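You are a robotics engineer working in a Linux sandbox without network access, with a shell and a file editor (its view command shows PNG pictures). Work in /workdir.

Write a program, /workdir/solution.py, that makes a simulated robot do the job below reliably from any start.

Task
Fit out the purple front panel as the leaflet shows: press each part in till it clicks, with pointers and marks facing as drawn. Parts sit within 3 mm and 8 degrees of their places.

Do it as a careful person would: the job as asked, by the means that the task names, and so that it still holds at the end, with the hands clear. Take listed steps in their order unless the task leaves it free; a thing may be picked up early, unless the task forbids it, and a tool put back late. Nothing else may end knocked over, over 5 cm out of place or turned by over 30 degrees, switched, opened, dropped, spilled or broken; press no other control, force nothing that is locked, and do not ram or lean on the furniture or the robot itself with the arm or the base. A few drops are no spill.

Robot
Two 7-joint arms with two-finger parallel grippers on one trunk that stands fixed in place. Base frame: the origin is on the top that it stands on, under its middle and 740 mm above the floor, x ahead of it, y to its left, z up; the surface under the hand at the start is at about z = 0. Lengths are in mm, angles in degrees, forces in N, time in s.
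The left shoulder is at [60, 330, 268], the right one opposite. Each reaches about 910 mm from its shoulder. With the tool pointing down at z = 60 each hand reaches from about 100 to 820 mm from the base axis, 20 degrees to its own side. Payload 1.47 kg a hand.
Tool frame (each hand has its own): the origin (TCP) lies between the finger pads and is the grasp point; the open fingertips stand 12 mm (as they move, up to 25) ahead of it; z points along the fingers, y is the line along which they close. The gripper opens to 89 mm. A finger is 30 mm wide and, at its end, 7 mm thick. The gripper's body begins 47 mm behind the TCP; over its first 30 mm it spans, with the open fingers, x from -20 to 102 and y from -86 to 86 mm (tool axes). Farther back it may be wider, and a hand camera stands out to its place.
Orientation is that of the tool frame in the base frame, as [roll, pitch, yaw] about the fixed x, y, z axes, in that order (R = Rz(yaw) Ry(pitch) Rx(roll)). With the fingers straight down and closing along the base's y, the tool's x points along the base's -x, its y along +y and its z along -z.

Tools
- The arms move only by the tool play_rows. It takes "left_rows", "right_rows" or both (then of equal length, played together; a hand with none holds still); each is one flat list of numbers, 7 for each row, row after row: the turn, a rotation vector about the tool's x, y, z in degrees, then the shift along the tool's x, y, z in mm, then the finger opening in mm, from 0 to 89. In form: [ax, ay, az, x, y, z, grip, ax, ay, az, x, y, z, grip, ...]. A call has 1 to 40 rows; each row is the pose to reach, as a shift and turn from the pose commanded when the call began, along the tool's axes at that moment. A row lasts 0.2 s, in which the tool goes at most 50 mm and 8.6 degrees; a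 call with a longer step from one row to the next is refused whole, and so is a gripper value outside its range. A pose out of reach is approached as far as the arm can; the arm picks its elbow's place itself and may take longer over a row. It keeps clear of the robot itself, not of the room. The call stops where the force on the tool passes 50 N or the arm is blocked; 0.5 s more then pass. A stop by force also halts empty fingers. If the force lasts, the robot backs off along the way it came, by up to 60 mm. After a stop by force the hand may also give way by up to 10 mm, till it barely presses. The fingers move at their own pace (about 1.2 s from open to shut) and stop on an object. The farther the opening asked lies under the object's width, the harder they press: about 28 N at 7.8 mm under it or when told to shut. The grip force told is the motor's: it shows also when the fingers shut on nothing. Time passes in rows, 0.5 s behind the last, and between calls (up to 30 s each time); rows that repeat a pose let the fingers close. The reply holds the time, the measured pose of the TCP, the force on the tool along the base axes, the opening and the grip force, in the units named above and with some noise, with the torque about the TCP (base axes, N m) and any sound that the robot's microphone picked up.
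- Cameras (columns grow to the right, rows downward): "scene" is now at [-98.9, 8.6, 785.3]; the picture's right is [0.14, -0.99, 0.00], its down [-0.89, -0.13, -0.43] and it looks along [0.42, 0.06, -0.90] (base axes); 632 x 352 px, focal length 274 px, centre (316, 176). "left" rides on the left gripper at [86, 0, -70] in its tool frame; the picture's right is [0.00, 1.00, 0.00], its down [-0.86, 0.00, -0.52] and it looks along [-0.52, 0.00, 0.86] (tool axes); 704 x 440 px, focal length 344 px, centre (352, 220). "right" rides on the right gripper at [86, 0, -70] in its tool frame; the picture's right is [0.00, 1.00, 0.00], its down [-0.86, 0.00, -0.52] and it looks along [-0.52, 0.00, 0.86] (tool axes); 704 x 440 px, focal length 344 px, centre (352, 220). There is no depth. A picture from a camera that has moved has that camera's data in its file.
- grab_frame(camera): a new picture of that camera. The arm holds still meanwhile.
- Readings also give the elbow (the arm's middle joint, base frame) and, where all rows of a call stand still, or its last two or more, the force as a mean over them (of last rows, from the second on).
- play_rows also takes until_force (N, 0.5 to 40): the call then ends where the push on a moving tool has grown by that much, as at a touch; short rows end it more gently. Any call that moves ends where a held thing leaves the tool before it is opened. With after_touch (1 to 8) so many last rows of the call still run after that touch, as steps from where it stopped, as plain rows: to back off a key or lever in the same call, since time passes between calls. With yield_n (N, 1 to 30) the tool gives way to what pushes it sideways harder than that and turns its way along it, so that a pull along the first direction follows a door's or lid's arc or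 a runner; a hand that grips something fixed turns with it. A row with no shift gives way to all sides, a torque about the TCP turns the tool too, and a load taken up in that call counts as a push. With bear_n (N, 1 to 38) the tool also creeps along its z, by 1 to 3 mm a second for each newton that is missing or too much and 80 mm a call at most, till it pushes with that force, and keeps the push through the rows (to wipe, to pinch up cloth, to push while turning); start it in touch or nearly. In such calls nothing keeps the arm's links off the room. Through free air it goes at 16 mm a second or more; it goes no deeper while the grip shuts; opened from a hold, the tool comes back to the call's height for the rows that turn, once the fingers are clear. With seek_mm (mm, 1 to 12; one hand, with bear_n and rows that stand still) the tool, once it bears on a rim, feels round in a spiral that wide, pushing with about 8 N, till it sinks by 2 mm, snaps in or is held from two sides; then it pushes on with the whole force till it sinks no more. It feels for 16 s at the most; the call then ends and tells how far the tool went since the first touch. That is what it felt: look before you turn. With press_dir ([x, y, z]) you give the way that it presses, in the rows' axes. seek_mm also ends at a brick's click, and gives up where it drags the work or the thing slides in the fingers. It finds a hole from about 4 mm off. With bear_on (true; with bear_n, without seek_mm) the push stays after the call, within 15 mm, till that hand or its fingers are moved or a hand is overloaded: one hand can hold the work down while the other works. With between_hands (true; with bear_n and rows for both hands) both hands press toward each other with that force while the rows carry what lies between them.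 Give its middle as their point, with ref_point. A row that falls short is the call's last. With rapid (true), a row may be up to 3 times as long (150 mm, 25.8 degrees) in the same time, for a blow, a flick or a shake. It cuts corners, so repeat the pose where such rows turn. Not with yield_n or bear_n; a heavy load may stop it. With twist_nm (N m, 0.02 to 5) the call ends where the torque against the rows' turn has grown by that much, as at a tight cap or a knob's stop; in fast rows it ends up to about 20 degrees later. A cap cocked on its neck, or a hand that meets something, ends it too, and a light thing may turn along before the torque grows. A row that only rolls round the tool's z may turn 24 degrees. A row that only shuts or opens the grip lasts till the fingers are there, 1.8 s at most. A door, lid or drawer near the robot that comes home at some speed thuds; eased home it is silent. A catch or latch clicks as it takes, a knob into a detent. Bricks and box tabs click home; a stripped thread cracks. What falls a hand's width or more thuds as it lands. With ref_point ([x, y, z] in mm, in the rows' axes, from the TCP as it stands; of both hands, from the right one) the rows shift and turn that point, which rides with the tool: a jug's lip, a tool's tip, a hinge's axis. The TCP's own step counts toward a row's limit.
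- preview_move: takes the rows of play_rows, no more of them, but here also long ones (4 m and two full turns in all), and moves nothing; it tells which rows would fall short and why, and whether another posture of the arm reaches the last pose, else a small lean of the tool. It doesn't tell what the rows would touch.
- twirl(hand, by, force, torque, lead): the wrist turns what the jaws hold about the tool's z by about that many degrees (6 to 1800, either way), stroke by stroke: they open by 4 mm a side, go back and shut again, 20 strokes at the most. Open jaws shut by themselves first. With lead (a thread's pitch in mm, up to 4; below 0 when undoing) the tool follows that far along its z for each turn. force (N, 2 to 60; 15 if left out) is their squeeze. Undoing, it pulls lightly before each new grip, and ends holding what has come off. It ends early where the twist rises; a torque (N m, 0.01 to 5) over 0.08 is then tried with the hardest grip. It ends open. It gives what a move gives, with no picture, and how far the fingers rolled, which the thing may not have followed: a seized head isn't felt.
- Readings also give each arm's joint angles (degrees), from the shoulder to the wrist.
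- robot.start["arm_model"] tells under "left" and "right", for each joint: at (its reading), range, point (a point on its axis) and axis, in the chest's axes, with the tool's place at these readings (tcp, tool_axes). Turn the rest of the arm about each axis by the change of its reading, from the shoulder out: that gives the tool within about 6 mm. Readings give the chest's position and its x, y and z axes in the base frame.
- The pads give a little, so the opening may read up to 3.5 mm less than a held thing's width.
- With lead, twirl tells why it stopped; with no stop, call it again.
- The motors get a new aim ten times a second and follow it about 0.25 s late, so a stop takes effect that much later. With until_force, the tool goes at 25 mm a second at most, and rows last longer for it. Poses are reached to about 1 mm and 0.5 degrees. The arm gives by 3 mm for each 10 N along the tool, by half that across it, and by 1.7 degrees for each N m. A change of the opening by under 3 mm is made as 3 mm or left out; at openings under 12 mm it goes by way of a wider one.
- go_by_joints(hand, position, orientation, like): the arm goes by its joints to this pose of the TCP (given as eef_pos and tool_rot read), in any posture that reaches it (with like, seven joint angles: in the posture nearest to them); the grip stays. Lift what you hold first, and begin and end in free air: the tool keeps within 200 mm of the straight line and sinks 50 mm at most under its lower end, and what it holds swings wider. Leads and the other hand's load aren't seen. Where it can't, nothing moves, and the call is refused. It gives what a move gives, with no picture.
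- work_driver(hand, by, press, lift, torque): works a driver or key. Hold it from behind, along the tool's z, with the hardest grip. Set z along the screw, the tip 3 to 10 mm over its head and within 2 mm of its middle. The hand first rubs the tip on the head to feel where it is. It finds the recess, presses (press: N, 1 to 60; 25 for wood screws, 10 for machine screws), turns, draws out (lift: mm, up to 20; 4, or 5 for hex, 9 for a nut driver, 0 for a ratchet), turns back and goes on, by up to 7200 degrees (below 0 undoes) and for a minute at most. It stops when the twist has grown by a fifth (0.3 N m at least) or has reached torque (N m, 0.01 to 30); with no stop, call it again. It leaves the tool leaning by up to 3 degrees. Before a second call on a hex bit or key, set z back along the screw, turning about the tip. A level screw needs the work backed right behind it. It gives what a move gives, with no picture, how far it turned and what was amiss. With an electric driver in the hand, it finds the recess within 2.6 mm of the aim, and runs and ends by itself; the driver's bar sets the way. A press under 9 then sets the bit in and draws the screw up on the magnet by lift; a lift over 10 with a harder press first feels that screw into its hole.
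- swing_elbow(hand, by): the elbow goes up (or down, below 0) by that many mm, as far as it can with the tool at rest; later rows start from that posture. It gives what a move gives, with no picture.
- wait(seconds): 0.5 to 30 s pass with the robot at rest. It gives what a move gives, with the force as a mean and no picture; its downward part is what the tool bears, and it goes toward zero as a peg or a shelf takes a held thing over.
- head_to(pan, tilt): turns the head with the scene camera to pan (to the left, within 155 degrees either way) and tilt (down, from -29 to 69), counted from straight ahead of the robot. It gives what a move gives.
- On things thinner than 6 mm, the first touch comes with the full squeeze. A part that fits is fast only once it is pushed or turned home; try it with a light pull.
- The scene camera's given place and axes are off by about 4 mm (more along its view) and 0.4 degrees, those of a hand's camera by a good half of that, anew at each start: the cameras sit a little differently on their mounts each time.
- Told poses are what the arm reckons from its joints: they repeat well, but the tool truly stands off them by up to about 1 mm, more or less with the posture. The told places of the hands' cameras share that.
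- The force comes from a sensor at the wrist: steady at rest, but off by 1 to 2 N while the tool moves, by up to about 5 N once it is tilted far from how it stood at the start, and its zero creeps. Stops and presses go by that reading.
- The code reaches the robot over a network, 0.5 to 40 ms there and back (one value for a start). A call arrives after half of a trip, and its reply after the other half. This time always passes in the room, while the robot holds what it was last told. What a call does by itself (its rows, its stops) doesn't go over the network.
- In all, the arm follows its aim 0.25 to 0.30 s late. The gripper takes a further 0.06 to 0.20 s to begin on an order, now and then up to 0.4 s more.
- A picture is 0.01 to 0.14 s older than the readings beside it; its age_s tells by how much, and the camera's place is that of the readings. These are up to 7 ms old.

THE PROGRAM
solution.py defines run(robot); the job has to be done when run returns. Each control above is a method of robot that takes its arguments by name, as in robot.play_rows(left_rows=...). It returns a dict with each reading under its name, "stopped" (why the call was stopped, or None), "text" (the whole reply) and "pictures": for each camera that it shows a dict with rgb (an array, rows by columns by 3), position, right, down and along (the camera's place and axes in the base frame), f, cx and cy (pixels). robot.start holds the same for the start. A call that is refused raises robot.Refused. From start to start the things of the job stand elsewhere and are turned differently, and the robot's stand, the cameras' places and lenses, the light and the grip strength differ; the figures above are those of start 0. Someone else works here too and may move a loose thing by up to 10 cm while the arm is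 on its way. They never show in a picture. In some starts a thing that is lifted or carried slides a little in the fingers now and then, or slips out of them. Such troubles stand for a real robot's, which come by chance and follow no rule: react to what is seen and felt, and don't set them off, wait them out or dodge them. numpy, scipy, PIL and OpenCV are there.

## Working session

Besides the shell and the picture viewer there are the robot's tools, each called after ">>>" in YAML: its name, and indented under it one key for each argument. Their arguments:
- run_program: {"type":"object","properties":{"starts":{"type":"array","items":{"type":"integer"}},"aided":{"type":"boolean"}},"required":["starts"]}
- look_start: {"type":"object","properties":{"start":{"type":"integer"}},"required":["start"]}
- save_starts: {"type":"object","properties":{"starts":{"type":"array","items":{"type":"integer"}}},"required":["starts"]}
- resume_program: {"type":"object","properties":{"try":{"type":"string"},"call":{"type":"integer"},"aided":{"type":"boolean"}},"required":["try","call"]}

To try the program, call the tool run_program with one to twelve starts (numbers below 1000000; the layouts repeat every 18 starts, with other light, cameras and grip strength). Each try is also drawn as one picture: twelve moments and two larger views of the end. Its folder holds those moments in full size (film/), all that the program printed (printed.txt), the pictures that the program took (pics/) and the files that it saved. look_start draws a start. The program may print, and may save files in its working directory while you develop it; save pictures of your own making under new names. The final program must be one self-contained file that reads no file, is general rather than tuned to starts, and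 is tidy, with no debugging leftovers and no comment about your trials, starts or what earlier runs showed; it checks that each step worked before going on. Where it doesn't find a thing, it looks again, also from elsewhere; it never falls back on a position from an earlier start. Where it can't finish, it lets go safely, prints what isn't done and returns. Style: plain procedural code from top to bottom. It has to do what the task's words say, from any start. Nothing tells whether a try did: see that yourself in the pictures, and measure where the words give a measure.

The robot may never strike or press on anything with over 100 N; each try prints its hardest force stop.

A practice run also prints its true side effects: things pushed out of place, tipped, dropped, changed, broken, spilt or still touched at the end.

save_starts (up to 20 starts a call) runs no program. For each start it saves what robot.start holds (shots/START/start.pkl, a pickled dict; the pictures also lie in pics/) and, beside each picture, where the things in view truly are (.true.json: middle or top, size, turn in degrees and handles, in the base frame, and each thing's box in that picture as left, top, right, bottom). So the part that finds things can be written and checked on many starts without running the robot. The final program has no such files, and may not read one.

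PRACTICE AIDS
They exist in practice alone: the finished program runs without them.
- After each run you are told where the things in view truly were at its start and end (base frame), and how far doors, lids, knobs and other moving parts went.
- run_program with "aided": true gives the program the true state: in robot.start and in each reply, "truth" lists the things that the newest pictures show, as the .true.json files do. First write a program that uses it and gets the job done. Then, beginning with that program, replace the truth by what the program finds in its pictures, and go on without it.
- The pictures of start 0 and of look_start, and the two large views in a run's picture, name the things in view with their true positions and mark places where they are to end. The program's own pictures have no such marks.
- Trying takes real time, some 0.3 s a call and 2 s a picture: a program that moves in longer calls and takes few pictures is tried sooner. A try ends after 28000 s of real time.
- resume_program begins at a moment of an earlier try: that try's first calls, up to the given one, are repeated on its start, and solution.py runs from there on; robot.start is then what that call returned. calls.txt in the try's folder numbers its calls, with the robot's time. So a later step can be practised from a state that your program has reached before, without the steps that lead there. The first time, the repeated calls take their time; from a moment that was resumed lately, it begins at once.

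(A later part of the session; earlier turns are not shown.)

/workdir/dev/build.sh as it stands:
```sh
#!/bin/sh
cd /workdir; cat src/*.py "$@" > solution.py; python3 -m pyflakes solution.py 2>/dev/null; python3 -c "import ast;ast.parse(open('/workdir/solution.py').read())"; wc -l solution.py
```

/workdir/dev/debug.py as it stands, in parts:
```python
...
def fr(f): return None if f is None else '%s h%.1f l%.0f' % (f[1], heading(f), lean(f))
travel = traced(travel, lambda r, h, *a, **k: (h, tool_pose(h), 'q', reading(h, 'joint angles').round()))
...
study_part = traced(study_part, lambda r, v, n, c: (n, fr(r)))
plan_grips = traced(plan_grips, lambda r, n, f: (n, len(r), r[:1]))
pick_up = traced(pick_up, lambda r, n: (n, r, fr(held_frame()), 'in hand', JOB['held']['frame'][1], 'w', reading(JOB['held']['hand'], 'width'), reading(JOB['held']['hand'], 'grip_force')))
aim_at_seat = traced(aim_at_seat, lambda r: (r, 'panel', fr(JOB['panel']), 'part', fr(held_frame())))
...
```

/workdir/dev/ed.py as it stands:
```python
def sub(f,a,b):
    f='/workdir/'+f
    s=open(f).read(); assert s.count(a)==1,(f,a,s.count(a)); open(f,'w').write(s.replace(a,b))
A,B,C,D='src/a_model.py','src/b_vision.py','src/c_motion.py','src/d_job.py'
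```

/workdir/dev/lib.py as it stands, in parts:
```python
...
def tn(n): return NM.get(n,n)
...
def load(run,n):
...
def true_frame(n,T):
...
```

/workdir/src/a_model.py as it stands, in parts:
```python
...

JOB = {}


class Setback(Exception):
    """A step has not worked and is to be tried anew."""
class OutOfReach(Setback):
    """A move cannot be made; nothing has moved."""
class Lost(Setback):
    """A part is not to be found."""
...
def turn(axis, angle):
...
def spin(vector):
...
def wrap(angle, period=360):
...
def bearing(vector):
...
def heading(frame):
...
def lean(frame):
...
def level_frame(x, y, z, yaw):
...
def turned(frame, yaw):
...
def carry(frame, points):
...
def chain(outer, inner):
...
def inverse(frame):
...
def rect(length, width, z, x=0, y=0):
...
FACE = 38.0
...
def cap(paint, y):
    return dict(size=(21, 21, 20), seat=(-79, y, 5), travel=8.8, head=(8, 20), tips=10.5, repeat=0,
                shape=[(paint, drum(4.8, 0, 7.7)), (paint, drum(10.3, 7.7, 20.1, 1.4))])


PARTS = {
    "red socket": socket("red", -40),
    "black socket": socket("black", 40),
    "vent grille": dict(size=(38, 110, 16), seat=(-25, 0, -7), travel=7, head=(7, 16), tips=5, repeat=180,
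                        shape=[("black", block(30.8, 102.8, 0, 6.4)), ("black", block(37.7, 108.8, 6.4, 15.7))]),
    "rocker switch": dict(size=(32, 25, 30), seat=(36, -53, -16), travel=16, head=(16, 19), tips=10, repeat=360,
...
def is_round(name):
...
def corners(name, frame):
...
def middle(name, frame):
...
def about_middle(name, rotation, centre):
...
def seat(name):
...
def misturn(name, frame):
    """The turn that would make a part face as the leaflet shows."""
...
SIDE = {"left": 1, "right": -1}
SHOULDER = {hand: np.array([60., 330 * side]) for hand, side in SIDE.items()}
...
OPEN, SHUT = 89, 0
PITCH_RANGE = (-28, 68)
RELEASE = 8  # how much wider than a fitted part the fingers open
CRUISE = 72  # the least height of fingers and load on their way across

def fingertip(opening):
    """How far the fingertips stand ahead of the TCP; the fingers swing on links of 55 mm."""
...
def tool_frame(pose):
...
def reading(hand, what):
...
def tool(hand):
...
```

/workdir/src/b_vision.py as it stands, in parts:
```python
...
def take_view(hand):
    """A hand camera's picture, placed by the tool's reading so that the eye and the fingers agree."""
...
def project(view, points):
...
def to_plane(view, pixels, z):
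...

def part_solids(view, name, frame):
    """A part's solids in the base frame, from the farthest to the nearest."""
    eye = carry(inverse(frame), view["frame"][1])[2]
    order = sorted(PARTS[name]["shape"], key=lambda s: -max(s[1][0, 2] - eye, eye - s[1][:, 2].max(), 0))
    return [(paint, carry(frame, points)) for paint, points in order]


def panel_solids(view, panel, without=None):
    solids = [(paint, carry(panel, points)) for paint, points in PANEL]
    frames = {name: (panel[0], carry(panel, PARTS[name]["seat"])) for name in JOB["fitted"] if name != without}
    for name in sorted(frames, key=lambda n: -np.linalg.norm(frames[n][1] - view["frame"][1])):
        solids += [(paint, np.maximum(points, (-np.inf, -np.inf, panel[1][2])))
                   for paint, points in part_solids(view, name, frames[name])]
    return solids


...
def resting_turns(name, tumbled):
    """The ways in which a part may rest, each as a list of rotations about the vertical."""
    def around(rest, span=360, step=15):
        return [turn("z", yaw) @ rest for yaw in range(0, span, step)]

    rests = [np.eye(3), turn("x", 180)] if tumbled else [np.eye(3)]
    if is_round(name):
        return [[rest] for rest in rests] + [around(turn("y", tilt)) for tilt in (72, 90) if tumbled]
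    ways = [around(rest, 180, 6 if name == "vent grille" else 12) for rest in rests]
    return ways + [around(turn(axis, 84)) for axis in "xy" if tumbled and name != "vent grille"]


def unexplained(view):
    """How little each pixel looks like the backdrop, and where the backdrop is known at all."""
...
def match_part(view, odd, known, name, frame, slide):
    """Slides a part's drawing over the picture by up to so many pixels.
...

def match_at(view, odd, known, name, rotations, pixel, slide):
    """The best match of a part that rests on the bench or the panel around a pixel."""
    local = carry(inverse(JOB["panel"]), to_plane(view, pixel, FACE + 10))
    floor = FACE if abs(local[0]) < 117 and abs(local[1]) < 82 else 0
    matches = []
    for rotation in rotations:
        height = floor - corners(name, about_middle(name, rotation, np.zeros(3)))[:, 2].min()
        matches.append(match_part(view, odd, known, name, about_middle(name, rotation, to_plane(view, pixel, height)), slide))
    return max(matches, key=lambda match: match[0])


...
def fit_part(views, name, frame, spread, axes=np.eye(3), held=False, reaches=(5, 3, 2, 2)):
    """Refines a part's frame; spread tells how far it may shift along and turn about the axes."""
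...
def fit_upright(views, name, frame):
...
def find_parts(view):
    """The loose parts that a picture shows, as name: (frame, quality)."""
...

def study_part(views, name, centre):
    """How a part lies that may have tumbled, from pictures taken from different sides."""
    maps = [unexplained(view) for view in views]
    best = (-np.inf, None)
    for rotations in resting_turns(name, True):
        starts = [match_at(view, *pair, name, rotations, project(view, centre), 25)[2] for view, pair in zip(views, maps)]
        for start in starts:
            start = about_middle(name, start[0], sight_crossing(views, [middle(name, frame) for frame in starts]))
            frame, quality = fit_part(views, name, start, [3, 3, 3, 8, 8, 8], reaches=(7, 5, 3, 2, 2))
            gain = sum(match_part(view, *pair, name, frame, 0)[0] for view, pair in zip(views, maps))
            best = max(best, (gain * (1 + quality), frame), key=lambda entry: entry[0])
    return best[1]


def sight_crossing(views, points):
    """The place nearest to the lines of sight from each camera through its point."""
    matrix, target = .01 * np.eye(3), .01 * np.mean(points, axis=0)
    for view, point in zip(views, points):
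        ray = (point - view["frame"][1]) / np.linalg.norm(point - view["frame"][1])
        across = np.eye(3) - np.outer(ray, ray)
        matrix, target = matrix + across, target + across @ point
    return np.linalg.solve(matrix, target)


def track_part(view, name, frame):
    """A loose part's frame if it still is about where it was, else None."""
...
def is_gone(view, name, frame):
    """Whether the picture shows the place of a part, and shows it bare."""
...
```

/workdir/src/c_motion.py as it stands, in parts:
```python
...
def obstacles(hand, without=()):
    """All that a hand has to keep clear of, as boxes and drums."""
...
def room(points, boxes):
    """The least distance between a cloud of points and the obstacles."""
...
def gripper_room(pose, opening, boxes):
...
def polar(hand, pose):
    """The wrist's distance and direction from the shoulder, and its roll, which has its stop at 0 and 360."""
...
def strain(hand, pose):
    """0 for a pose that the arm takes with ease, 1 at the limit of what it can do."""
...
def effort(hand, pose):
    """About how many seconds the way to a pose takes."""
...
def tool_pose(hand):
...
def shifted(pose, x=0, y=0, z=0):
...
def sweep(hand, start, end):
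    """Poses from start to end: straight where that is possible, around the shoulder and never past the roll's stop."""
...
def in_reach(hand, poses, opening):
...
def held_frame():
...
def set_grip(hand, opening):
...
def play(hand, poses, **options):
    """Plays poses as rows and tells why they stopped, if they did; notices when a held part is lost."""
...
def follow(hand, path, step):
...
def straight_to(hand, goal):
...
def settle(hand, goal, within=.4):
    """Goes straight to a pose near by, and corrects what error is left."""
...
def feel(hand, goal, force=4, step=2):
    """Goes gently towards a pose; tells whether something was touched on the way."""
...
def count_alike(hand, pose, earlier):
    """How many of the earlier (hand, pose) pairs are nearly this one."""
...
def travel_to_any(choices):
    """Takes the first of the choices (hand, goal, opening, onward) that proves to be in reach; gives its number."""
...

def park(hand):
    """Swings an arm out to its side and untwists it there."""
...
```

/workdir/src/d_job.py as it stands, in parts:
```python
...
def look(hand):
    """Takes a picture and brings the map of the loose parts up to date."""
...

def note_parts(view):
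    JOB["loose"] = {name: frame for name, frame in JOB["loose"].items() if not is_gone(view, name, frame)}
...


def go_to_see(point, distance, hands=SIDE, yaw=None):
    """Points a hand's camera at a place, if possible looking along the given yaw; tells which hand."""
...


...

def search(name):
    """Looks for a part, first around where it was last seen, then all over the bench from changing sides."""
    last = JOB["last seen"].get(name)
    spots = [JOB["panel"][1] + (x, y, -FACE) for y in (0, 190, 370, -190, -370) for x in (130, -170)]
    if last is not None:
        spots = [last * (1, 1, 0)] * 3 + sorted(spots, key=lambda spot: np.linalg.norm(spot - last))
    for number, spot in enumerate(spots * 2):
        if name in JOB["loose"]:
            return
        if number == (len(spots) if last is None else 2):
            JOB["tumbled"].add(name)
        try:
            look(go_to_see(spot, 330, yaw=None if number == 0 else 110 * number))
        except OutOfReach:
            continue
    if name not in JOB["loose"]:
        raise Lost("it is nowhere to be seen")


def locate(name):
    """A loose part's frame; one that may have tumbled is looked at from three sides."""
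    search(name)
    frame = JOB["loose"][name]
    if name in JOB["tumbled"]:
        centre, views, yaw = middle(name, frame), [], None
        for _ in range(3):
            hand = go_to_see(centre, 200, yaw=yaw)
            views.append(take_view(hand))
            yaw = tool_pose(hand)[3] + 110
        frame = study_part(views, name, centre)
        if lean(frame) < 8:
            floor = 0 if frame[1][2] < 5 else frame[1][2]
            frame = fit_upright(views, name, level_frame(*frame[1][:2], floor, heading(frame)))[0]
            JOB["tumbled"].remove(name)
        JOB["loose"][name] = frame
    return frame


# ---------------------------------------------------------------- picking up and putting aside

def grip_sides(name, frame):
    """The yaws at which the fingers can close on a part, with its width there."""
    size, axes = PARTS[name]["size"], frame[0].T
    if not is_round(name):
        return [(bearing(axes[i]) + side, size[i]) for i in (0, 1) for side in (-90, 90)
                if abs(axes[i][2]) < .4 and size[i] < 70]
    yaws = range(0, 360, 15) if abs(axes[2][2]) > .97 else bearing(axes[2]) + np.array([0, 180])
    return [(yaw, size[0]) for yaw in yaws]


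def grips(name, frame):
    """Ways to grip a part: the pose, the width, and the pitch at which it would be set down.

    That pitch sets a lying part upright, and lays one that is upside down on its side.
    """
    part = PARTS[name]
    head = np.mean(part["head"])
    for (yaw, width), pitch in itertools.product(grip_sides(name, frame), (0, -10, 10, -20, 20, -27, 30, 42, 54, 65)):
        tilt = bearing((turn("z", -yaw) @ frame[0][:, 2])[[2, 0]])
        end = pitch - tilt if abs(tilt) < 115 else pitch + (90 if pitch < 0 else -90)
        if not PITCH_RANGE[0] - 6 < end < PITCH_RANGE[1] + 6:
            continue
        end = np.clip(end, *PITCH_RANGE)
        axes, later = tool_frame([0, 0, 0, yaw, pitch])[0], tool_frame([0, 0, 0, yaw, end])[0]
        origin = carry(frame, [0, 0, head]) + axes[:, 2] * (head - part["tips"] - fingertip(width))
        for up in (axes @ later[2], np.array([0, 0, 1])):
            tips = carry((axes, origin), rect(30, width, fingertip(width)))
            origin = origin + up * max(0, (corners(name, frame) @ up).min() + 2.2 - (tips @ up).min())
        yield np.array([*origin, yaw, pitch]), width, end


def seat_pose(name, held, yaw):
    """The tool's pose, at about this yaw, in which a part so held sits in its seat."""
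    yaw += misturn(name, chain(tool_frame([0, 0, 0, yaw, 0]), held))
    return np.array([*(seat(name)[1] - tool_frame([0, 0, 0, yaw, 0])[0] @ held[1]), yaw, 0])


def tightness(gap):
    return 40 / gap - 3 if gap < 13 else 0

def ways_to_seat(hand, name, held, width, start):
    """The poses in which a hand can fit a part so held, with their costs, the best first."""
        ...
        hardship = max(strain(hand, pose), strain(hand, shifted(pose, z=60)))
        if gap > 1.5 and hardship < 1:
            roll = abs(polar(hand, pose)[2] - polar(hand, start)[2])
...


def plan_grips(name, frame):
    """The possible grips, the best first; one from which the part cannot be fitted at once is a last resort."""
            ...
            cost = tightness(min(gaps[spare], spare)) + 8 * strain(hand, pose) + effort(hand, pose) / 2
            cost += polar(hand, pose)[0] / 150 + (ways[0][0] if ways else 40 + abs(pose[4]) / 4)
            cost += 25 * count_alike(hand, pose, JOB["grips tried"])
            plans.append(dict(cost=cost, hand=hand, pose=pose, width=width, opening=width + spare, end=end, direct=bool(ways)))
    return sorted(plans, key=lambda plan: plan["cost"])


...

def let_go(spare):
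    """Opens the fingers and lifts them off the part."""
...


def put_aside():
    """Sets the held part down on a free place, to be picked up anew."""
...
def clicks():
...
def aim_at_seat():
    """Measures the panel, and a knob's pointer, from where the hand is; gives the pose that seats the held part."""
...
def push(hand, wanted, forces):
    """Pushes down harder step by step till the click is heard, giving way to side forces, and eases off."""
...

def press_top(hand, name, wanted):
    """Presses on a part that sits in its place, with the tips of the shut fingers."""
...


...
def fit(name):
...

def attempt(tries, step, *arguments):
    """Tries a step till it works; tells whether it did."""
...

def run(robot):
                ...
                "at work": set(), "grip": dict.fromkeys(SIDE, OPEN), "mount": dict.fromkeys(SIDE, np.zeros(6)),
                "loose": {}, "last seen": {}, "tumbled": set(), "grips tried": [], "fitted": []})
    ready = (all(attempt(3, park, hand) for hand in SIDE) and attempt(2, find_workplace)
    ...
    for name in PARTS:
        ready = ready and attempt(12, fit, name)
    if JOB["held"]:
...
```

View /workdir/pics/m.png

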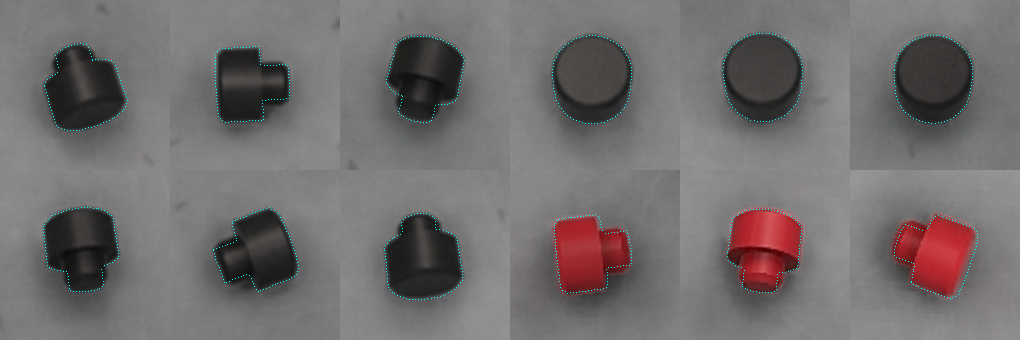

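```bash
cd /workdir/dev && python3 - <<'E'
from ed import *
sub(B,'''def match_at(view, odd, known, name, rotations, pixel, slide):
    """The best match of a part that rests on the bench or the panel around a pixel."""
    local = carry(inverse(JOB["panel"]), to_plane(view, pixel, FACE + 10))
    floor = FACE if abs(local[0]) < 117 and abs(local[1]) < 82 else 0
    matches = []
''','''def floor_at(point):
    """The height of the panel's face or of the bench, whichever is under a point."""
    return FACE if (abs(carry(inverse(JOB["panel"]), point)[:2]) < (117, 82)).all() else 0


def match_at(view, odd, known, name, rotations, pixel, slide):
    """The best match of a part that rests on the bench or the panel around a pixel."""
    floor, matches = floor_at(to_plane(view, pixel, FACE + 10)), []
''')
sub(B,'''            best = max(best, (gain * (1 + quality), frame), key=lambda entry: entry[0])
''','''            floor = floor_at(middle(name, frame))
            gap = corners(name, frame)[:, 2].min() - floor
            doubt = np.arctan((max(gap, 0) if floor else abs(gap)) / 5) / 4
            best = max(best, (gain * (1 + quality) - abs(gain) * 2 * doubt, frame), key=lambda entry: entry[0])
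''')
s=open('/workdir/'+D).read()
a=s.index('def note_parts'); b=s.index('def go_to_see')
s=s[:a]+'''def lose(name):
    """Notes that a part is no longer where it was, and that it may have tumbled."""
    JOB["loose"].pop(name, None)
    JOB["tumbled"].add(name)


def note_parts(view):
    for name, frame in list(JOB["loose"].items()):
        if is_gone(view, name, frame):
            lose(name)
    for name, (frame, quality) in find_parts(view).items():
        if not (JOB["held"] and JOB["held"]["name"] == name) and (name not in JOB["loose"] or quality > .7):
            if np.linalg.norm(frame[1] - JOB["loose"].get(name, frame)[1]) > 12:
                JOB["tumbled"].add(name)
            JOB["loose"][name], JOB["last seen"][name] = frame, frame[1]


'''+s[b:]
a=s.index('def grip_sides'); b=s.index('def seat_pose')
s=s[:a]+'''def grip_sides(name, frame):
    """The ways in which the fingers can close on a part: the yaw, the width, and whether they meet its ends."""
    size, axes = PARTS[name]["size"], frame[0].T
    if is_round(name):
        if abs(axes[2][2]) > .97:
            return [(yaw, size[0], False) for yaw in range(0, 360, 15)]
        axes = [np.cross(axes[2], UP), UP, axes[2]]
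    return [(bearing(axes[i]) + side, size[i], i == 2) for i in range(3) for side in (-90, 90)
            if abs(axes[i][2]) < .6 and size[i] < 70]


def righting_pitch(name, frame, yaw, pitch):
    """The pitch that would set a part so gripped upright, or on its side if it is upside down; None if none does."""
    tilt = bearing((turn("z", -yaw) @ frame[0][:, 2])[[2, 0]])
    if abs(tilt) < 115:
        wanted, slack = pitch - tilt, 10 if "cap" in name or "lamp" in name else 15
    else:
        wanted, slack = pitch + (96 if pitch < 20 else -96), 14
    end = np.clip(wanted, *PITCH_RANGE)
    return end if abs(wanted - end) < slack else None


def grips(name, frame, offsets):
    """Ways to grip a part: the pose, the width, the righting pitch, and how far off its middle the pads are."""
    part, floor = PARTS[name], floor_at(middle(name, frame))
    head, points = np.mean(part["head"]), corners(name, frame)
    for (yaw, width, by_ends), pitch, offset in itertools.product(grip_sides(name, frame), PITCHES, offsets):
        end = None if by_ends else righting_pitch(name, frame, yaw, pitch)
        axes, later = (tool_frame([0, 0, 0, yaw, angle])[0] for angle in (pitch, pitch if end is None else end))
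        origin = middle(name, frame) if by_ends else carry(frame, [0, 0, head])
        origin = origin + axes @ (offset, 0, head - part["tips"] - fingertip(width))
        for up, ground in ((axes @ later[2], (points @ axes @ later[2]).min()), (UP, max(points[:, 2].min(), floor))):
            tips = carry((axes, origin), rect(30, width, fingertip(width)))
            origin = origin + up * max(0, ground + 2.2 - (tips @ up).min())
        if fingertip(width) - carry(inverse((axes, origin)), carry(frame, [0, 0, head]))[2] > -5:
            yield np.array([*origin, yaw, pitch]), width, end, offset


'''+s[b:]
a=s.index('def plan_grips'); b=s.index('def let_go')
s=s[:a]+'''def plan_grips(name, frame, offsets=(0,)):
    """The possible grips, the best first: to fit the part, else to stand it elsewhere, else only to lay it elsewhere."""
    plans, boxes = [], {hand: obstacles(hand, [name]) for hand in SIDE}
    for (pose, width, end, offset), hand in itertools.product(grips(name, frame, offsets), SIDE):
        if strain(hand, pose) >= 1:
            continue
        gaps = {spare: gripper_room(pose, width + spare, boxes[hand]) for spare in (16, 11, 6)}
        spare = max(gaps, key=lambda spare: min(gaps[spare], spare / 2) + spare / 100)
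        if gaps[spare] < 1:
            continue
        ways = pose[4] == 0 and lean(frame) < 1 and ways_to_seat(hand, name, chain(inverse(tool_frame(pose)), frame), width, pose)
        cost = ways[0][0] if ways else (40 if end is not None else 80) + abs(pose[4]) / 4 + skew(name, frame, pose)
        cost += tightness(min(gaps[spare], spare)) + 8 * strain(hand, pose) + effort(hand, pose) / 2 + abs(offset)
        cost += polar(hand, pose)[0] / 150 + 25 * count_alike(hand, pose, JOB["grips tried"])
        plans.append(dict(cost=cost, hand=hand, pose=pose, width=width, opening=width + spare, direct=bool(ways),
                          end=pose[4] if end is None else end))
    return sorted(plans, key=lambda plan: plan["cost"])


def approach(name, frame):
    """Brings open fingers over a part, following it with the camera; gives the grip and the part's frame."""
    plans = plan_grips(name, frame)
    if len(plans) < 40:
        plans = plan_grips(name, frame, (0, -9, 9))
    plan = plans[travel_to_any([(p["hand"], shifted(p["pose"], z=100), p["opening"], [p["pose"]]) for p in plans])]
    hand = plan["hand"]
    JOB["grips tried"].append((hand, plan["pose"]))
    for height, leeway in ((100, 9), (36, 3)):
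        settle(hand, shifted(plan["pose"], z=height), 3)
        seen = track_part(look(hand), name, frame)
        if seen is None or np.linalg.norm(middle(name, seen) - middle(name, frame)) > leeway:
            lose(name)
            raise Setback("it is not where it was")
        JOB["loose"][name] = seen
        twist = 0 if is_round(name) else Rotation.from_matrix(seen[0] @ frame[0].T).as_rotvec(degrees=True)[2]
        if lean(frame) < 1 and abs(wrap(misturn(name, seen) - misturn(name, frame), PARTS[name]["repeat"] or 360)) > 20:
            JOB["grips tried"].pop()
            raise Setback("it faces another way than it seemed to")
        plan["pose"] = plan["pose"] + (*(middle(name, seen) - middle(name, frame))[:2], 0, twist, 0)
        frame = seen
        if gripper_room(plan["pose"], plan["opening"], obstacles(hand, [name])) < .3:
            raise Setback("something is in the fingers' way")
    settle(hand, shifted(plan["pose"], z=36), .8)
    if not in_reach(hand, [plan["pose"]], plan["opening"]):
        raise OutOfReach("the hand cannot get down to it")
    return plan, frame


def pick_up(name, frame):
    """Grips a part and measures how it sits in the fingers; tells whether it can be fitted from this grip."""
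    plan, frame = approach(name, frame)
    hand, pose = plan["hand"], plan["pose"]
    if feel(hand, pose, step=4):
        if tool(hand)[1][2] > pose[2] + 3:
            lose(name)
            settle(hand, shifted(pose, z=45), 3)
            raise Setback("the fingers met something on their way down")
        pose[2] = tool(hand)[1][2] + 1.5
    settle(hand, pose, .8)
    if abs(set_grip(hand, SHUT) - plan["width"]) > 4:
        lose(name)
        set_grip(hand, plan["opening"])
        settle(hand, shifted(pose, z=45), 3)
        raise Setback("the fingers did not close on it properly")
    del JOB["loose"][name]
    axes = tool(hand)[0]
    frame = frame[0], frame[1] - axes[:, 1] * carry(inverse(tool(hand)), middle(name, frame))[1]
    if plan["direct"]:
        view = take_view(hand)
        starts = [frame, turned(frame, 180)] if name == "rocker switch" else [frame]
        fits = [fit_part([view], name, start, [2, 1, .05, .05, .05, 2], axes, True, (7, 4, 3, 2, 2)) for start in starts]
        frame = max(fits, key=lambda fit: fit[1])[0]
    frame = about_middle(name, spin(squaring_turn(name, frame, axes[:, 1])) @ frame[0], middle(name, frame))
    JOB["held"] = dict(name=name, hand=hand, frame=chain(inverse(tool(hand)), frame), width=plan["width"], pitch=plan["end"])
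    return plan["direct"]


def free_places():
    """Poses in which the held part would rest on the bench with room all around it, the best first."""
    name, hand, held, pitch = (JOB["held"][key] for key in ("name", "hand", "frame", "pitch"))
    boxes, places = obstacles(hand), []
    for x, y in itertools.product(range(-160, 121, 40), range(-340, 341, 40)):
        spot = JOB["panel"][1] + (x, y, -FACE)
        space = min(room(spot[None] + (0, 0, 10), boxes) - max(PARTS[name]["size"]) / 2, 70)
        if space < 25 or min(np.linalg.norm(spot[:2] - shoulder) for shoulder in SHOULDER.values()) < 230:
            continue
        for yaw in range(0, 360, 20):
            frame = chain(tool_frame([0, 0, 0, yaw, pitch]), held)
            pose = np.array([*(spot - middle(name, frame))[:2], -corners(name, frame)[:, 2].min(), yaw, pitch])
            if strain(hand, pose) < .8 and gripper_room(pose, JOB["held"]["width"] + 16, boxes) > 10:
                cost = effort(hand, pose) / 2 + 5 * strain(hand, pose) - space / 10
                places.append((cost + later_trouble(hand, name, chain(tool_frame(pose), held), boxes), pose))
    return [pose for _, pose in sorted(places, key=lambda place: place[0])]


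def later_trouble(hand, name, frame, boxes):
    """How awkward it would be to take up a part that rests like this; a lying one is righted from its head's side."""
    if lean(frame) < 25:
        return abs(misturn(name, frame)) / 40
    pose = np.array([*middle(name, frame) + 20 * UP, bearing(-frame[0][:, 2]), PITCH_RANGE[0]])
    return 20 * strain(hand, pose) + 20 * (gripper_room(pose, OPEN, boxes) < 10)


'''+s[b:]
s=s.replace('''def seat_pose(name''','''def squaring_turn(name, frame, closing):
    """The turn, as a vector, with which fingers that close along a line lay a part flat against their pads."""
    local = closing @ frame[0]
    face = frame[0] @ (local * ((1, 1, 0) if is_round(name) and abs(local[2]) < .7 else abs(local) == abs(local).max()))
    return np.degrees(np.cross(face / np.linalg.norm(face), closing))


def seat_pose(name''').replace("+ abs(pose[4]) / 4 + skew(name, frame, pose)\n","+ abs(pose[4]) / 4\n        cost += 2 * np.linalg.norm(squaring_turn(name, frame, tool_frame(pose)[0][:, 1]))\n")
s=s.replace("gap > 1.5 and hardship","gap > .5 and hardship")
open('/workdir/'+D,'w').write(s)
sub(A,"PITCH_RANGE = (-28, 68)\n","PITCH_RANGE = (-28, 68)\nPITCHES = (0, -10, 10, -20, 20, -27, 30, 42, 54, 65)\n")
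sub(A,"JOB = {}\n","JOB = {}\nUP = np.array([0., 0, 1])\n")
sub(A,"tips=10.5","tips=11.5")
sub(C,'''            JOB["tumbled"].add(name)
            raise''','''            lose(name)
            raise''')
E
sed -n '/^def is_fast/,$p' ../src/d_job.py | head -70 | tail -60 | head -5
```

```text
    """Sets the held part into its place and presses it till it clicks."""
    held = JOB["held"]
    name, hand, stroke = held["name"], held["hand"], PARTS[held["name"]]["travel"]
    poses = [pose for _, pose in ways_to_seat(hand, name, held["frame"], held["width"], tool_pose(hand))]
    travel_to_any([(hand, shifted(pose, z=stroke + 14), None, [pose]) for pose in poses])
```

```bash
cd /workdir/dev && python3 - <<'E'
from ed import *
sub(B,'''def floor_at(point):
    """The height of the panel's face or of the bench, whichever is under a point."""
    return FACE if (abs(carry(inverse(JOB["panel"]), point)[:2]) < (117, 82)).all() else 0


''','')
sub(B,'''def part_solids(view, name, frame):
    """A part's solids in the base frame, from the farthest to the nearest."""
''','''def floor_at(point):
    """The height of the panel's face or of the bench, whichever is under a point."""
    return FACE if (abs(carry(inverse(JOB["panel"]), point)[:2]) < (117, 82)).all() else 0


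def part_solids(view, name, frame):
    """A part's solids in the base frame, from the farthest to the nearest, without what is sunk in the panel."""
    lowest = (-np.inf, -np.inf, floor_at(frame[1]) or -np.inf)
''')
sub(B,'''    return [(paint, carry(frame, points)) for paint, points in order]''','''    return [(paint, np.maximum(carry(frame, points), lowest)) for paint, points in order]''')
sub(B,'''        solids += [(paint, np.maximum(points, (-np.inf, -np.inf, panel[1][2])))
                   for paint, points in part_solids(view, name, frames[name])]
''','''        solids += part_solids(view, name, frames[name])
''')
s=open('/workdir/'+B).read()
a=s.index('def study_part'); b=s.index('def sight_crossing')
s=s[:a]+'''def study_part(views, name, guess):
    """How a part lies that may have tumbled, from pictures taken from different sides; None if they do not show it."""
    maps, starts = [unexplained(view) for view in views], [guess]
    for rotations in resting_turns(name, True):
        frames = [match_at(view, *pair, name, rotations, project(view, middle(name, guess)), 25)[2]
                  for view, pair in zip(views, maps)]
        centre = sight_crossing(views, [middle(name, frame) for frame in frames])
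        starts += [about_middle(name, frame[0], centre) for frame in frames[:len(rotations)]]
    best = (-np.inf, None)
    for start in starts:
        frame, quality = fit_part(views, name, start, [3, 3, 3, 8, 8, 8], reaches=(7, 5, 3, 2, 2))
        gain = sum(match_part(view, *pair, name, frame, 0)[0] for view, pair in zip(views, maps))
        floor = floor_at(middle(name, frame))
        gap = corners(name, frame)[:, 2].min() - floor
        score = gain + abs(gain) * (quality - np.arctan((max(gap, 0) if floor else abs(gap)) / 5) / 2)
        if quality > .35 and score > best[0]:
            best = score, frame
    return best[1]


def seen_in_seat(view, name):
    """A part's frame if the picture shows it sitting loosely in its own place, else None."""
    frame, quality = fit_upright([view], name, (seat(name)[0], seat(name)[1] + 2 * UP))
    share = match_part(view, *unexplained(view), name, frame, 0)[1]
    return frame if quality > .7 and share > .7 and np.linalg.norm((frame[1] - seat(name)[1])[:2]) < 5 else None


'''+s[b:]
open('/workdir/'+B,'w').write(s)
sub(B,'''    ways = [around(rest, 180, 6 if name == "vent grille" else 12) for rest in rests]
    return ways + [around(turn(axis, 84)) for axis in "xy" if tumbled and name != "vent grille"]
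''','''    if name == "vent grille":
        return [around(rest, 180, 6) for rest in rests] + [around(turn("y", 90), 360, 6)] * tumbled
    if tumbled:
        return [around(rest) for rest in rests + [turn("x", 84), turn("x", -84), turn("y", 84), turn("y", -84)]]
    return [around(rests[0], 180, 12)]
''')
s=open('/workdir/'+D).read()
a=s.index('def search'); b=s.index('# ---------------------------------------------------------------- picking')
s=s[:a]+'''def search(name):
    """Looks for a part, first around where it was last seen, then all over the bench from changing sides."""
    last = JOB["last seen"].get(name)
    spots = [JOB["panel"][1] + (x, y, -FACE) for y in (0, 190, 370, -190, -370) for x in (130, -170)]
    if last is not None:
        spots = [last * (1, 1, 0)] * 3 + sorted(spots, key=lambda spot: np.linalg.norm(spot - last))
    for number, spot in enumerate(spots * 2):
        if name in JOB["loose"]:
            return
        if number == len(spots):
            JOB["tumbled"].add(name)
        try:
            view = look(go_to_see(spot, 330, yaw=None if number == 0 else 110 * number))
        except OutOfReach:
            continue
        if name not in JOB["loose"] and np.linalg.norm((spot - seat(name)[1])[:2]) < 40:
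            frame = seen_in_seat(view, name)
            if frame:
                JOB["loose"][name] = frame
    if name not in JOB["loose"]:
        raise Lost("it is nowhere to be seen")


def locate(name):
    """A loose part's frame; one that may have tumbled is looked at from three sides."""
    search(name)
    frame = JOB["loose"][name]
    if name in JOB["tumbled"]:
        views, hands, yaw = [], SIDE, None
        for _ in range(3):
            hand = go_to_see(middle(name, frame), 200, hands, yaw)
            views.append(take_view(hand))
            hands, yaw = [hand], tool_pose(hand)[3] + 110
        frame = study_part(views, name, frame)
        if frame is None:
            lose(name)
            raise Setback("it is not where it seemed to be")
        if lean(frame) < 8:
            floor = 0 if frame[1][2] < 5 else frame[1][2]
            frame = fit_upright(views, name, level_frame(*frame[1][:2], floor, heading(frame)))[0]
            JOB["tumbled"].remove(name)
        JOB["loose"][name] = frame
    return frame


'''+s[b:]
a=s.index('def press_top'); b=s.index('def attempt')
s=s[:a]+'''def press_top(name, wanted):
    """Presses with the tips of the shut fingers on a part that sits in its place; tells whether it was there."""
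    choices = []
    for hand, yaw in itertools.product(SIDE, range(0, 360, 15 if is_round(name) else 90)):
        place, top = seat(name)[1], corners(name, seat(name))[:, 2].max()
        if name == "rocker switch":
            # Its top slopes: the edge of the fingertips is to meet it over the middle.
            place, top = carry(seat(name), [1 - abs(turn("z", yaw)[:2, 0]) @ (15, 7), 0, 0]), top - 3
        pose = np.array([*place[:2], top + fingertip(SHUT), heading(JOB["panel"]) + yaw, 0])
        if strain(hand, pose) < 1 and gripper_room(pose, SHUT, obstacles(hand, [name])) > 2:
            choices.append((effort(hand, pose) + 3 * strain(hand, pose) + 20 * (hand not in JOB["at work"]), hand, pose))
    choices.sort(key=lambda choice: choice[0])
    above = PARTS[name]["travel"] + 4
    _, hand, pose = choices[travel_to_any([(hand, shifted(pose, z=above), SHUT) for _, hand, pose in choices])]
    settle(hand, shifted(pose, z=above), .8)
    there = feel(hand, shifted(pose, z=-4))
    if there:
        push(hand, wanted, (9, 14, 18, 22, 22, 26, 26, 30, 30, 34, 34, 34))
    settle(hand, shifted(tool_pose(hand), z=25), 3)
    return there


def is_fast(hand):
    """Tries the gripped part with a light pull."""
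    start = tool_pose(hand)
    play(hand, [shifted(start, z=3)] * 4)
    pull = -reading(hand, "force")[2]
    play(hand, [start])
    return pull > 1.2


def insert(wanted):
    """Sets the held part into its place, pushes it as far as the grip allows, and lets go."""
    held = JOB["held"]
    name, hand, stroke = held["name"], held["hand"], PARTS[held["name"]]["travel"]
    poses = [pose for _, pose in ways_to_seat(hand, name, held["frame"], held["width"], tool_pose(hand))]
    travel_to_any([(hand, shifted(pose, z=stroke + 14), None, [pose]) for pose in poses])
    pose = aim_at_seat()
    settle(hand, shifted(pose, z=stroke + 9))

    def has_entered():
        return clicks() >= wanted or tool(hand)[1][2] < pose[2] + stroke - 2.5

    feel(hand, shifted(pose, z=-2))
    if not has_entered():
        play(hand, [tool_pose(hand)] * 2, bear_n=8, seek_mm=4)
    if "knob" in name and clicks() < wanted:
        pose = aim_at_seat()
        if abs(misturn(name, held_frame())) > 2:
            follow(hand, straight_to(hand, np.r_[pose[:2], tool(hand)[1][2] + 1, pose[3:]]), 25)
            feel(hand, shifted(pose, z=-2))
    if not has_entered():
        raise Setback("it does not go into its place")
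    if clicks() < wanted and PARTS[name]["tips"] + PARTS[name]["seat"][2] > 0:
        push(hand, wanted, (9, 14, 17, 19, 21, 21))
    JOB["last seen"][name] = seat(name)[1]
    let_go(RELEASE)


def sits_in_place(name, frame):
    """Whether a loose part has got into its own place, facing the right way."""
    off = frame[1] - seat(name)[1]
    return lean(frame) < 1 and np.hypot(*off[:2]) < 4 and off[2] < PARTS[name]["travel"] - 3 and abs(misturn(name, frame)) < 4


def fit(name):
    """One try at getting a part from wherever it is into its place and hearing it click."""
    if JOB["held"]:
        put_aside()
    wanted, pops = len(JOB["fitted"]) + 1, JOB["heard"]["pop"]
    if clicks() < wanted:
        frame = locate(name)
        if not sits_in_place(name, frame):
            direct = pick_up(name, frame)
            if floor_at(frame[1]) and frame[1][2] < seat(name)[1][2] + 3 and is_fast(JOB["held"]["hand"]):
                JOB["heard"]["snap"] += 1
                let_go(RELEASE)
            elif direct:
                insert(wanted)
            else:
                raise Setback("it needs another grip")
    for _ in range(2):
        if clicks() < wanted and not press_top(name, wanted):
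            break
    if clicks() < wanted:
        lose(name)
        raise Setback("it has not clicked")
    JOB["loose"].pop(name, None)
    JOB["fitted"].append(name)


'''+s[b:]
open('/workdir/'+D,'w').write(s)
E
```

```text
(no output)
```

```bash
cd /workdir/dev && python3 - <<'E'
from ed import *
s=open('/workdir/'+D).read()
a=s.index('def fit(name)'); b=s.index('def attempt')
s=s[:a]+'''def bring_to_place(name, wanted):
    """Gets a part from wherever it is into its place; one that sits there and will not click is taken out first."""
    frame = locate(name)
    pressed = name in JOB["pressed"]
    if sits_in_place(name, frame) and not pressed:
        return
    direct = pick_up(name, frame)
    JOB["pressed"].discard(name)
    if pressed and floor_at(frame[1]) and is_fast(JOB["held"]["hand"]):
        JOB["heard"]["snap"] += wanted - clicks()
        let_go(RELEASE)
    elif direct:
        insert(wanted)
    else:
        raise Setback("it needs another grip")


def fit(name):
    """One try at fitting a part; an earlier part that was heard to pop out is pressed in again."""
    wanted = len(JOB["fitted"]) + 1
    if JOB["held"] and clicks() >= wanted:
        let_go(RELEASE)
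    if JOB["held"]:
        put_aside()
    if clicks() < wanted:
        bring_to_place(name, wanted)
    for part in [name, name] + (JOB["fitted"][::-1] if JOB["heard"]["pop"] else []):
        if clicks() < wanted:
            press_top(part, wanted)
    if clicks() < wanted:
        lose(name)
        raise Setback("it has not clicked")
    JOB["loose"].pop(name, None)
    JOB["fitted"].append(name)


'''+s[b:]
open('/workdir/'+D,'w').write(s)
sub(D,'''    there = feel(hand, shifted(pose, z=-4))
    if there:
        push(hand, wanted, (9, 14, 18, 22, 22, 26, 26, 30, 30, 34, 34, 34))
    settle(hand, shifted(tool_pose(hand), z=25), 3)
    return there
''','''    if feel(hand, shifted(pose, z=-4)):
        JOB["pressed"].add(name)
        push(hand, wanted, (9, 14, 18, 22, 22, 26, 26, 30, 30, 34, 34, 34))
    settle(hand, shifted(tool_pose(hand), z=25), 3)
''')
sub(D,"on a part that sits in its place; tells whether it was there.","on a part that sits in its place.")
sub(D,'''"grips tried": [], "fitted"''','''"grips tried": [], "pressed": set(), "fitted"''')
sub(D,"attempt(12, fit, name)","attempt(20, fit, name)")
sub('dev/debug.py',"lambda r, n: (n, r, fr(held_frame())","lambda r, n, f: (n, r, fr(held_frame())")
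sub('dev/debug.py',"lambda r, n, f: (n, len(r), r[:1])","lambda r, n, *a: (n, len(r), [list(p.values()) for p in r[:1]])")
E
cat > mc.py <<'E'
from lib import *
import collections
rng=np.random.default_rng(int(sys.argv[1])); stat=collections.Counter(); t=time.time()
for it in range(int(sys.argv[2])):
    s=rng.integers(18); T={t['name']:t for t in json.load(open(f'/workdir/shots/{s}/pics/000_scene.true.json'))['things']}
    k=rng.integers(11); names=list(PARTS); n=names[k]; L=T['leaflet']
    JOB.clear(); JOB.update({'held':None,'fitted':names[:k],'grips tried':[],'panel':level_frame(*T['front panel']['centre'][:2],38,0),'reading':{f'{h}_eef_pos':[130,700*SIDE[h],320] for h in SIDE}|{f'{h}_tool_rot':[180,0,90*SIDE[h]] for h in SIDE}})
    lf=level_frame(*L['centre'][:2],0,L['yaw']+90); JOB['leaflet']=lf[0],carry(lf,[-96.5,0,0])
    JOB['loose']={m:true_frame(m,T) for m in names[k+1:] if tn(m) in T}
    if tn(n) not in T: continue
    while 1:
        u=rng.random(); p=u*np.array(T[tn(n)]['centre'])+(1-u)*seat(n)[1]+rng.normal(size=3)*55
        rest=rng.choice(['up','down','side','side'])
        R=turn('z',rng.uniform(0,360))@{'up':np.eye(3),'down':turn('x',180),'side':turn('y',90)@turn('z',90*rng.integers(4)*(1+(n=='vent grille')))}[rest]
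        f=about_middle(n,R,p); f=R,f[1]-UP*(corners(n,f)[:,2].min()-floor_at(p)-.1)
        if room(np.vstack([corners(n,f),middle(n,f)]),obstacles('left'))>0 and p[0]>-60 and p[0]<JOB['leaflet'][1][0]+50: break
    P=plan_grips(n,f)
    if len(P)<40: P=plan_grips(n,f,(0,-9,9))
    kind='none' if not P else 'direct' if P[0]['direct'] else 'right' if P[0]['end']!=P[0]['pose'][4] else 'carry'
    stat[rest,kind]+=1
    if len(P)<3: print(s,n,rest,len(P),middle(n,f).round(),(middle(n,f)-JOB['panel'][1]).round(),'head',round(bearing(R[:,2])),'leaf',JOB['leaflet'][1][0].round())
print(sorted(stat.items()),time.time()-t)
E
python3 mc.py 1 300 | sed 's/np.str_//g'
```

```text
2 green lamp side 0 [ 310. -129.   48.] [ 65. -34.  10.] head -64 leaf 432.0
11 vent grille down 2 [285. -65.  46.] [-60. -70.   8.] head -175 leaf 518.0
9 yellow lamp side 0 [ 425. -102.   10.] [  80. -107.  -28.] head 58 leaf 521.0
17 red socket side 0 [149. -16.  16.] [-146.  -71.  -22.] head 120 leaf 467.0
0 vent grille down 0 [251.  35.  46.] [-94.  30.   8.] head -47 leaf 536.0
6 large knob side 0 [ 371. -106.   16.] [  26. -111.  -22.] head -46 leaf 533.0
[((('down'), 'none'), 1), ((('down'), 'right'), 93), ((('side'), 'carry'), 44), ((('side'), 'none'), 4), ((('side'), 'right'), 80), ((('up'), 'carry'), 4), ((('up'), 'direct'), 64)] 181.51181745529175
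```

```bash
cd /workdir/dev && python3 - <<'E'
from ed import *
sub(D,'''raise OutOfReach("the hand cannot get down to it")''','''raise Setback("the hand cannot get down to it")''')
sub(D,'''def approach(name, frame):''','''def drag_free(name, frame):
    """Draws a part that the fingers cannot get around towards the open, with their shut tips on top of it."""
    points, centre = corners(name, frame), middle(name, frame)
    ways = [30 * turn("z", yaw)[:, 0] for yaw in range(0, 360, 30)]
    ways = [way for way in ways if floor_at(centre + way) == floor_at(centre)
            and room(np.vstack([points + way / 2, points + way]) + 2 * UP, obstacles("left", [name])) > 0]
    way = max(ways, key=lambda way: len(plan_grips(name, (frame[0], frame[1] + way))), default=np.zeros(3))
    choices = []
    for hand, *angles in itertools.product(SIDE, range(0, 360, 15), (0, -25, 25, 45)):
        pose = np.r_[(*centre[:2], points[:, 2].max()) - carry(tool_frame([0, 0, 0, *angles]), fingertip(SHUT) * UP), angles]
        gap = min(gripper_room(end, SHUT, obstacles(hand, [name])) for end in (pose, shifted(pose, *way)))
        if strain(hand, pose) < 1 and gap > 1:
            cost = tightness(gap) + 8 * strain(hand, pose) + abs(pose[4]) / 3 + abs(wrap(pose[3] - bearing(way), 180)) / 15
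            choices.append((cost, hand, pose))
    hand, pose = hover_shut(choices, 15)
    if feel(hand, shifted(pose, z=-8), 2):
        play(hand, np.linspace(tool_pose(hand), shifted(tool_pose(hand), *way), 11), bear_n=3)
    settle(hand, shifted(tool_pose(hand), z=30), 3)
    lose(name)


def approach(name, frame):''')
sub(D,'''    plan = plans[travel_to_any([(p["hand"], shifted(p["pose"], z=100), p["opening"], [p["pose"]]) for p in plans])]
''','''    try:
        plan = plans[travel_to_any([(p["hand"], shifted(p["pose"], z=100), p["opening"], [p["pose"]]) for p in plans])]
    except OutOfReach:
        drag_free(name, frame)
        raise
''')
sub(D,'''    choices.sort(key=lambda choice: choice[0])
    above = PARTS[name]["travel"] + 4
    _, hand, pose = choices[travel_to_any([(hand, shifted(pose, z=above), SHUT) for _, hand, pose in choices])]
    settle(hand, shifted(pose, z=above), .8)
''','''    hand, pose = hover_shut(choices, PARTS[name]["travel"] + 4)
''')
sub(C,'''def park(hand):''','''def hover_shut(choices, height):
    """Brings shut fingers over the cheapest of the choices (cost, hand, pose) in reach; gives its hand and pose."""
    choices = sorted(choices, key=lambda choice: choice[0])
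    _, hand, pose = choices[travel_to_any([(hand, shifted(pose, z=height), SHUT, [pose]) for _, hand, pose in choices])]
    settle(hand, shifted(pose, z=height), .8)
    return hand, pose


def park(hand):''')
E
echo "drag_free = traced(drag_free, lambda r, n, f: (n,), 0)
seen_in_seat = traced(seen_in_seat, lambda r, v, n: (n, fr(r)))" >> debug.py
cat > drops.py <<'E'


# ======================= DEV ONLY: lets every part fall once, to exercise the recovery
RNG = np.random.default_rng(int(time.time() * 1e6) % 2 ** 31); DROPPED = set(); _insert = insert
def insert(wanted):
    held = JOB['held']; name, hand = held['name'], held['hand']
    if name in DROPPED: return _insert(wanted)
    DROPPED.add(name); now = tool_pose(hand); goal = ways_to_seat(hand, name, held['frame'], held['width'], now)[0][1]
    if RNG.random() < .3: travel(hand, shifted(goal, *RNG.normal(size=2) * 1.2, PARTS[name]['travel'] + 12)); kind = 'seat'
    else:
        opts = []
        for _ in range(60):
            p = sweep(hand, now, goal)[RNG.integers(60)]; p[2] = 112; p[4] = RNG.choice([0, 0, -25, 30, 50, 65])
            if strain(hand, p) < .9 and gripper_room(p, 60, obstacles(hand)) > 10: opts.append((hand, p))
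        travel_to_any(opts); kind = 'way'
    JOB['last seen'][name] = held_frame()[1]; JOB['held'] = None; set_grip(hand, held['width'] + 16); lose(name)
    raise Setback('DROP' + kind)
_attempt = attempt
def attempt(tries, step, *a): return _attempt(tries, step, *a) or step is fit
_print = print
def print(*a, **k):
    if k or a[0] != 'fit': _print(*a, **k)
E
cd ..; dev/build.sh dev/debug.py dev/drops.py
```

```text
1636 solution.py
```

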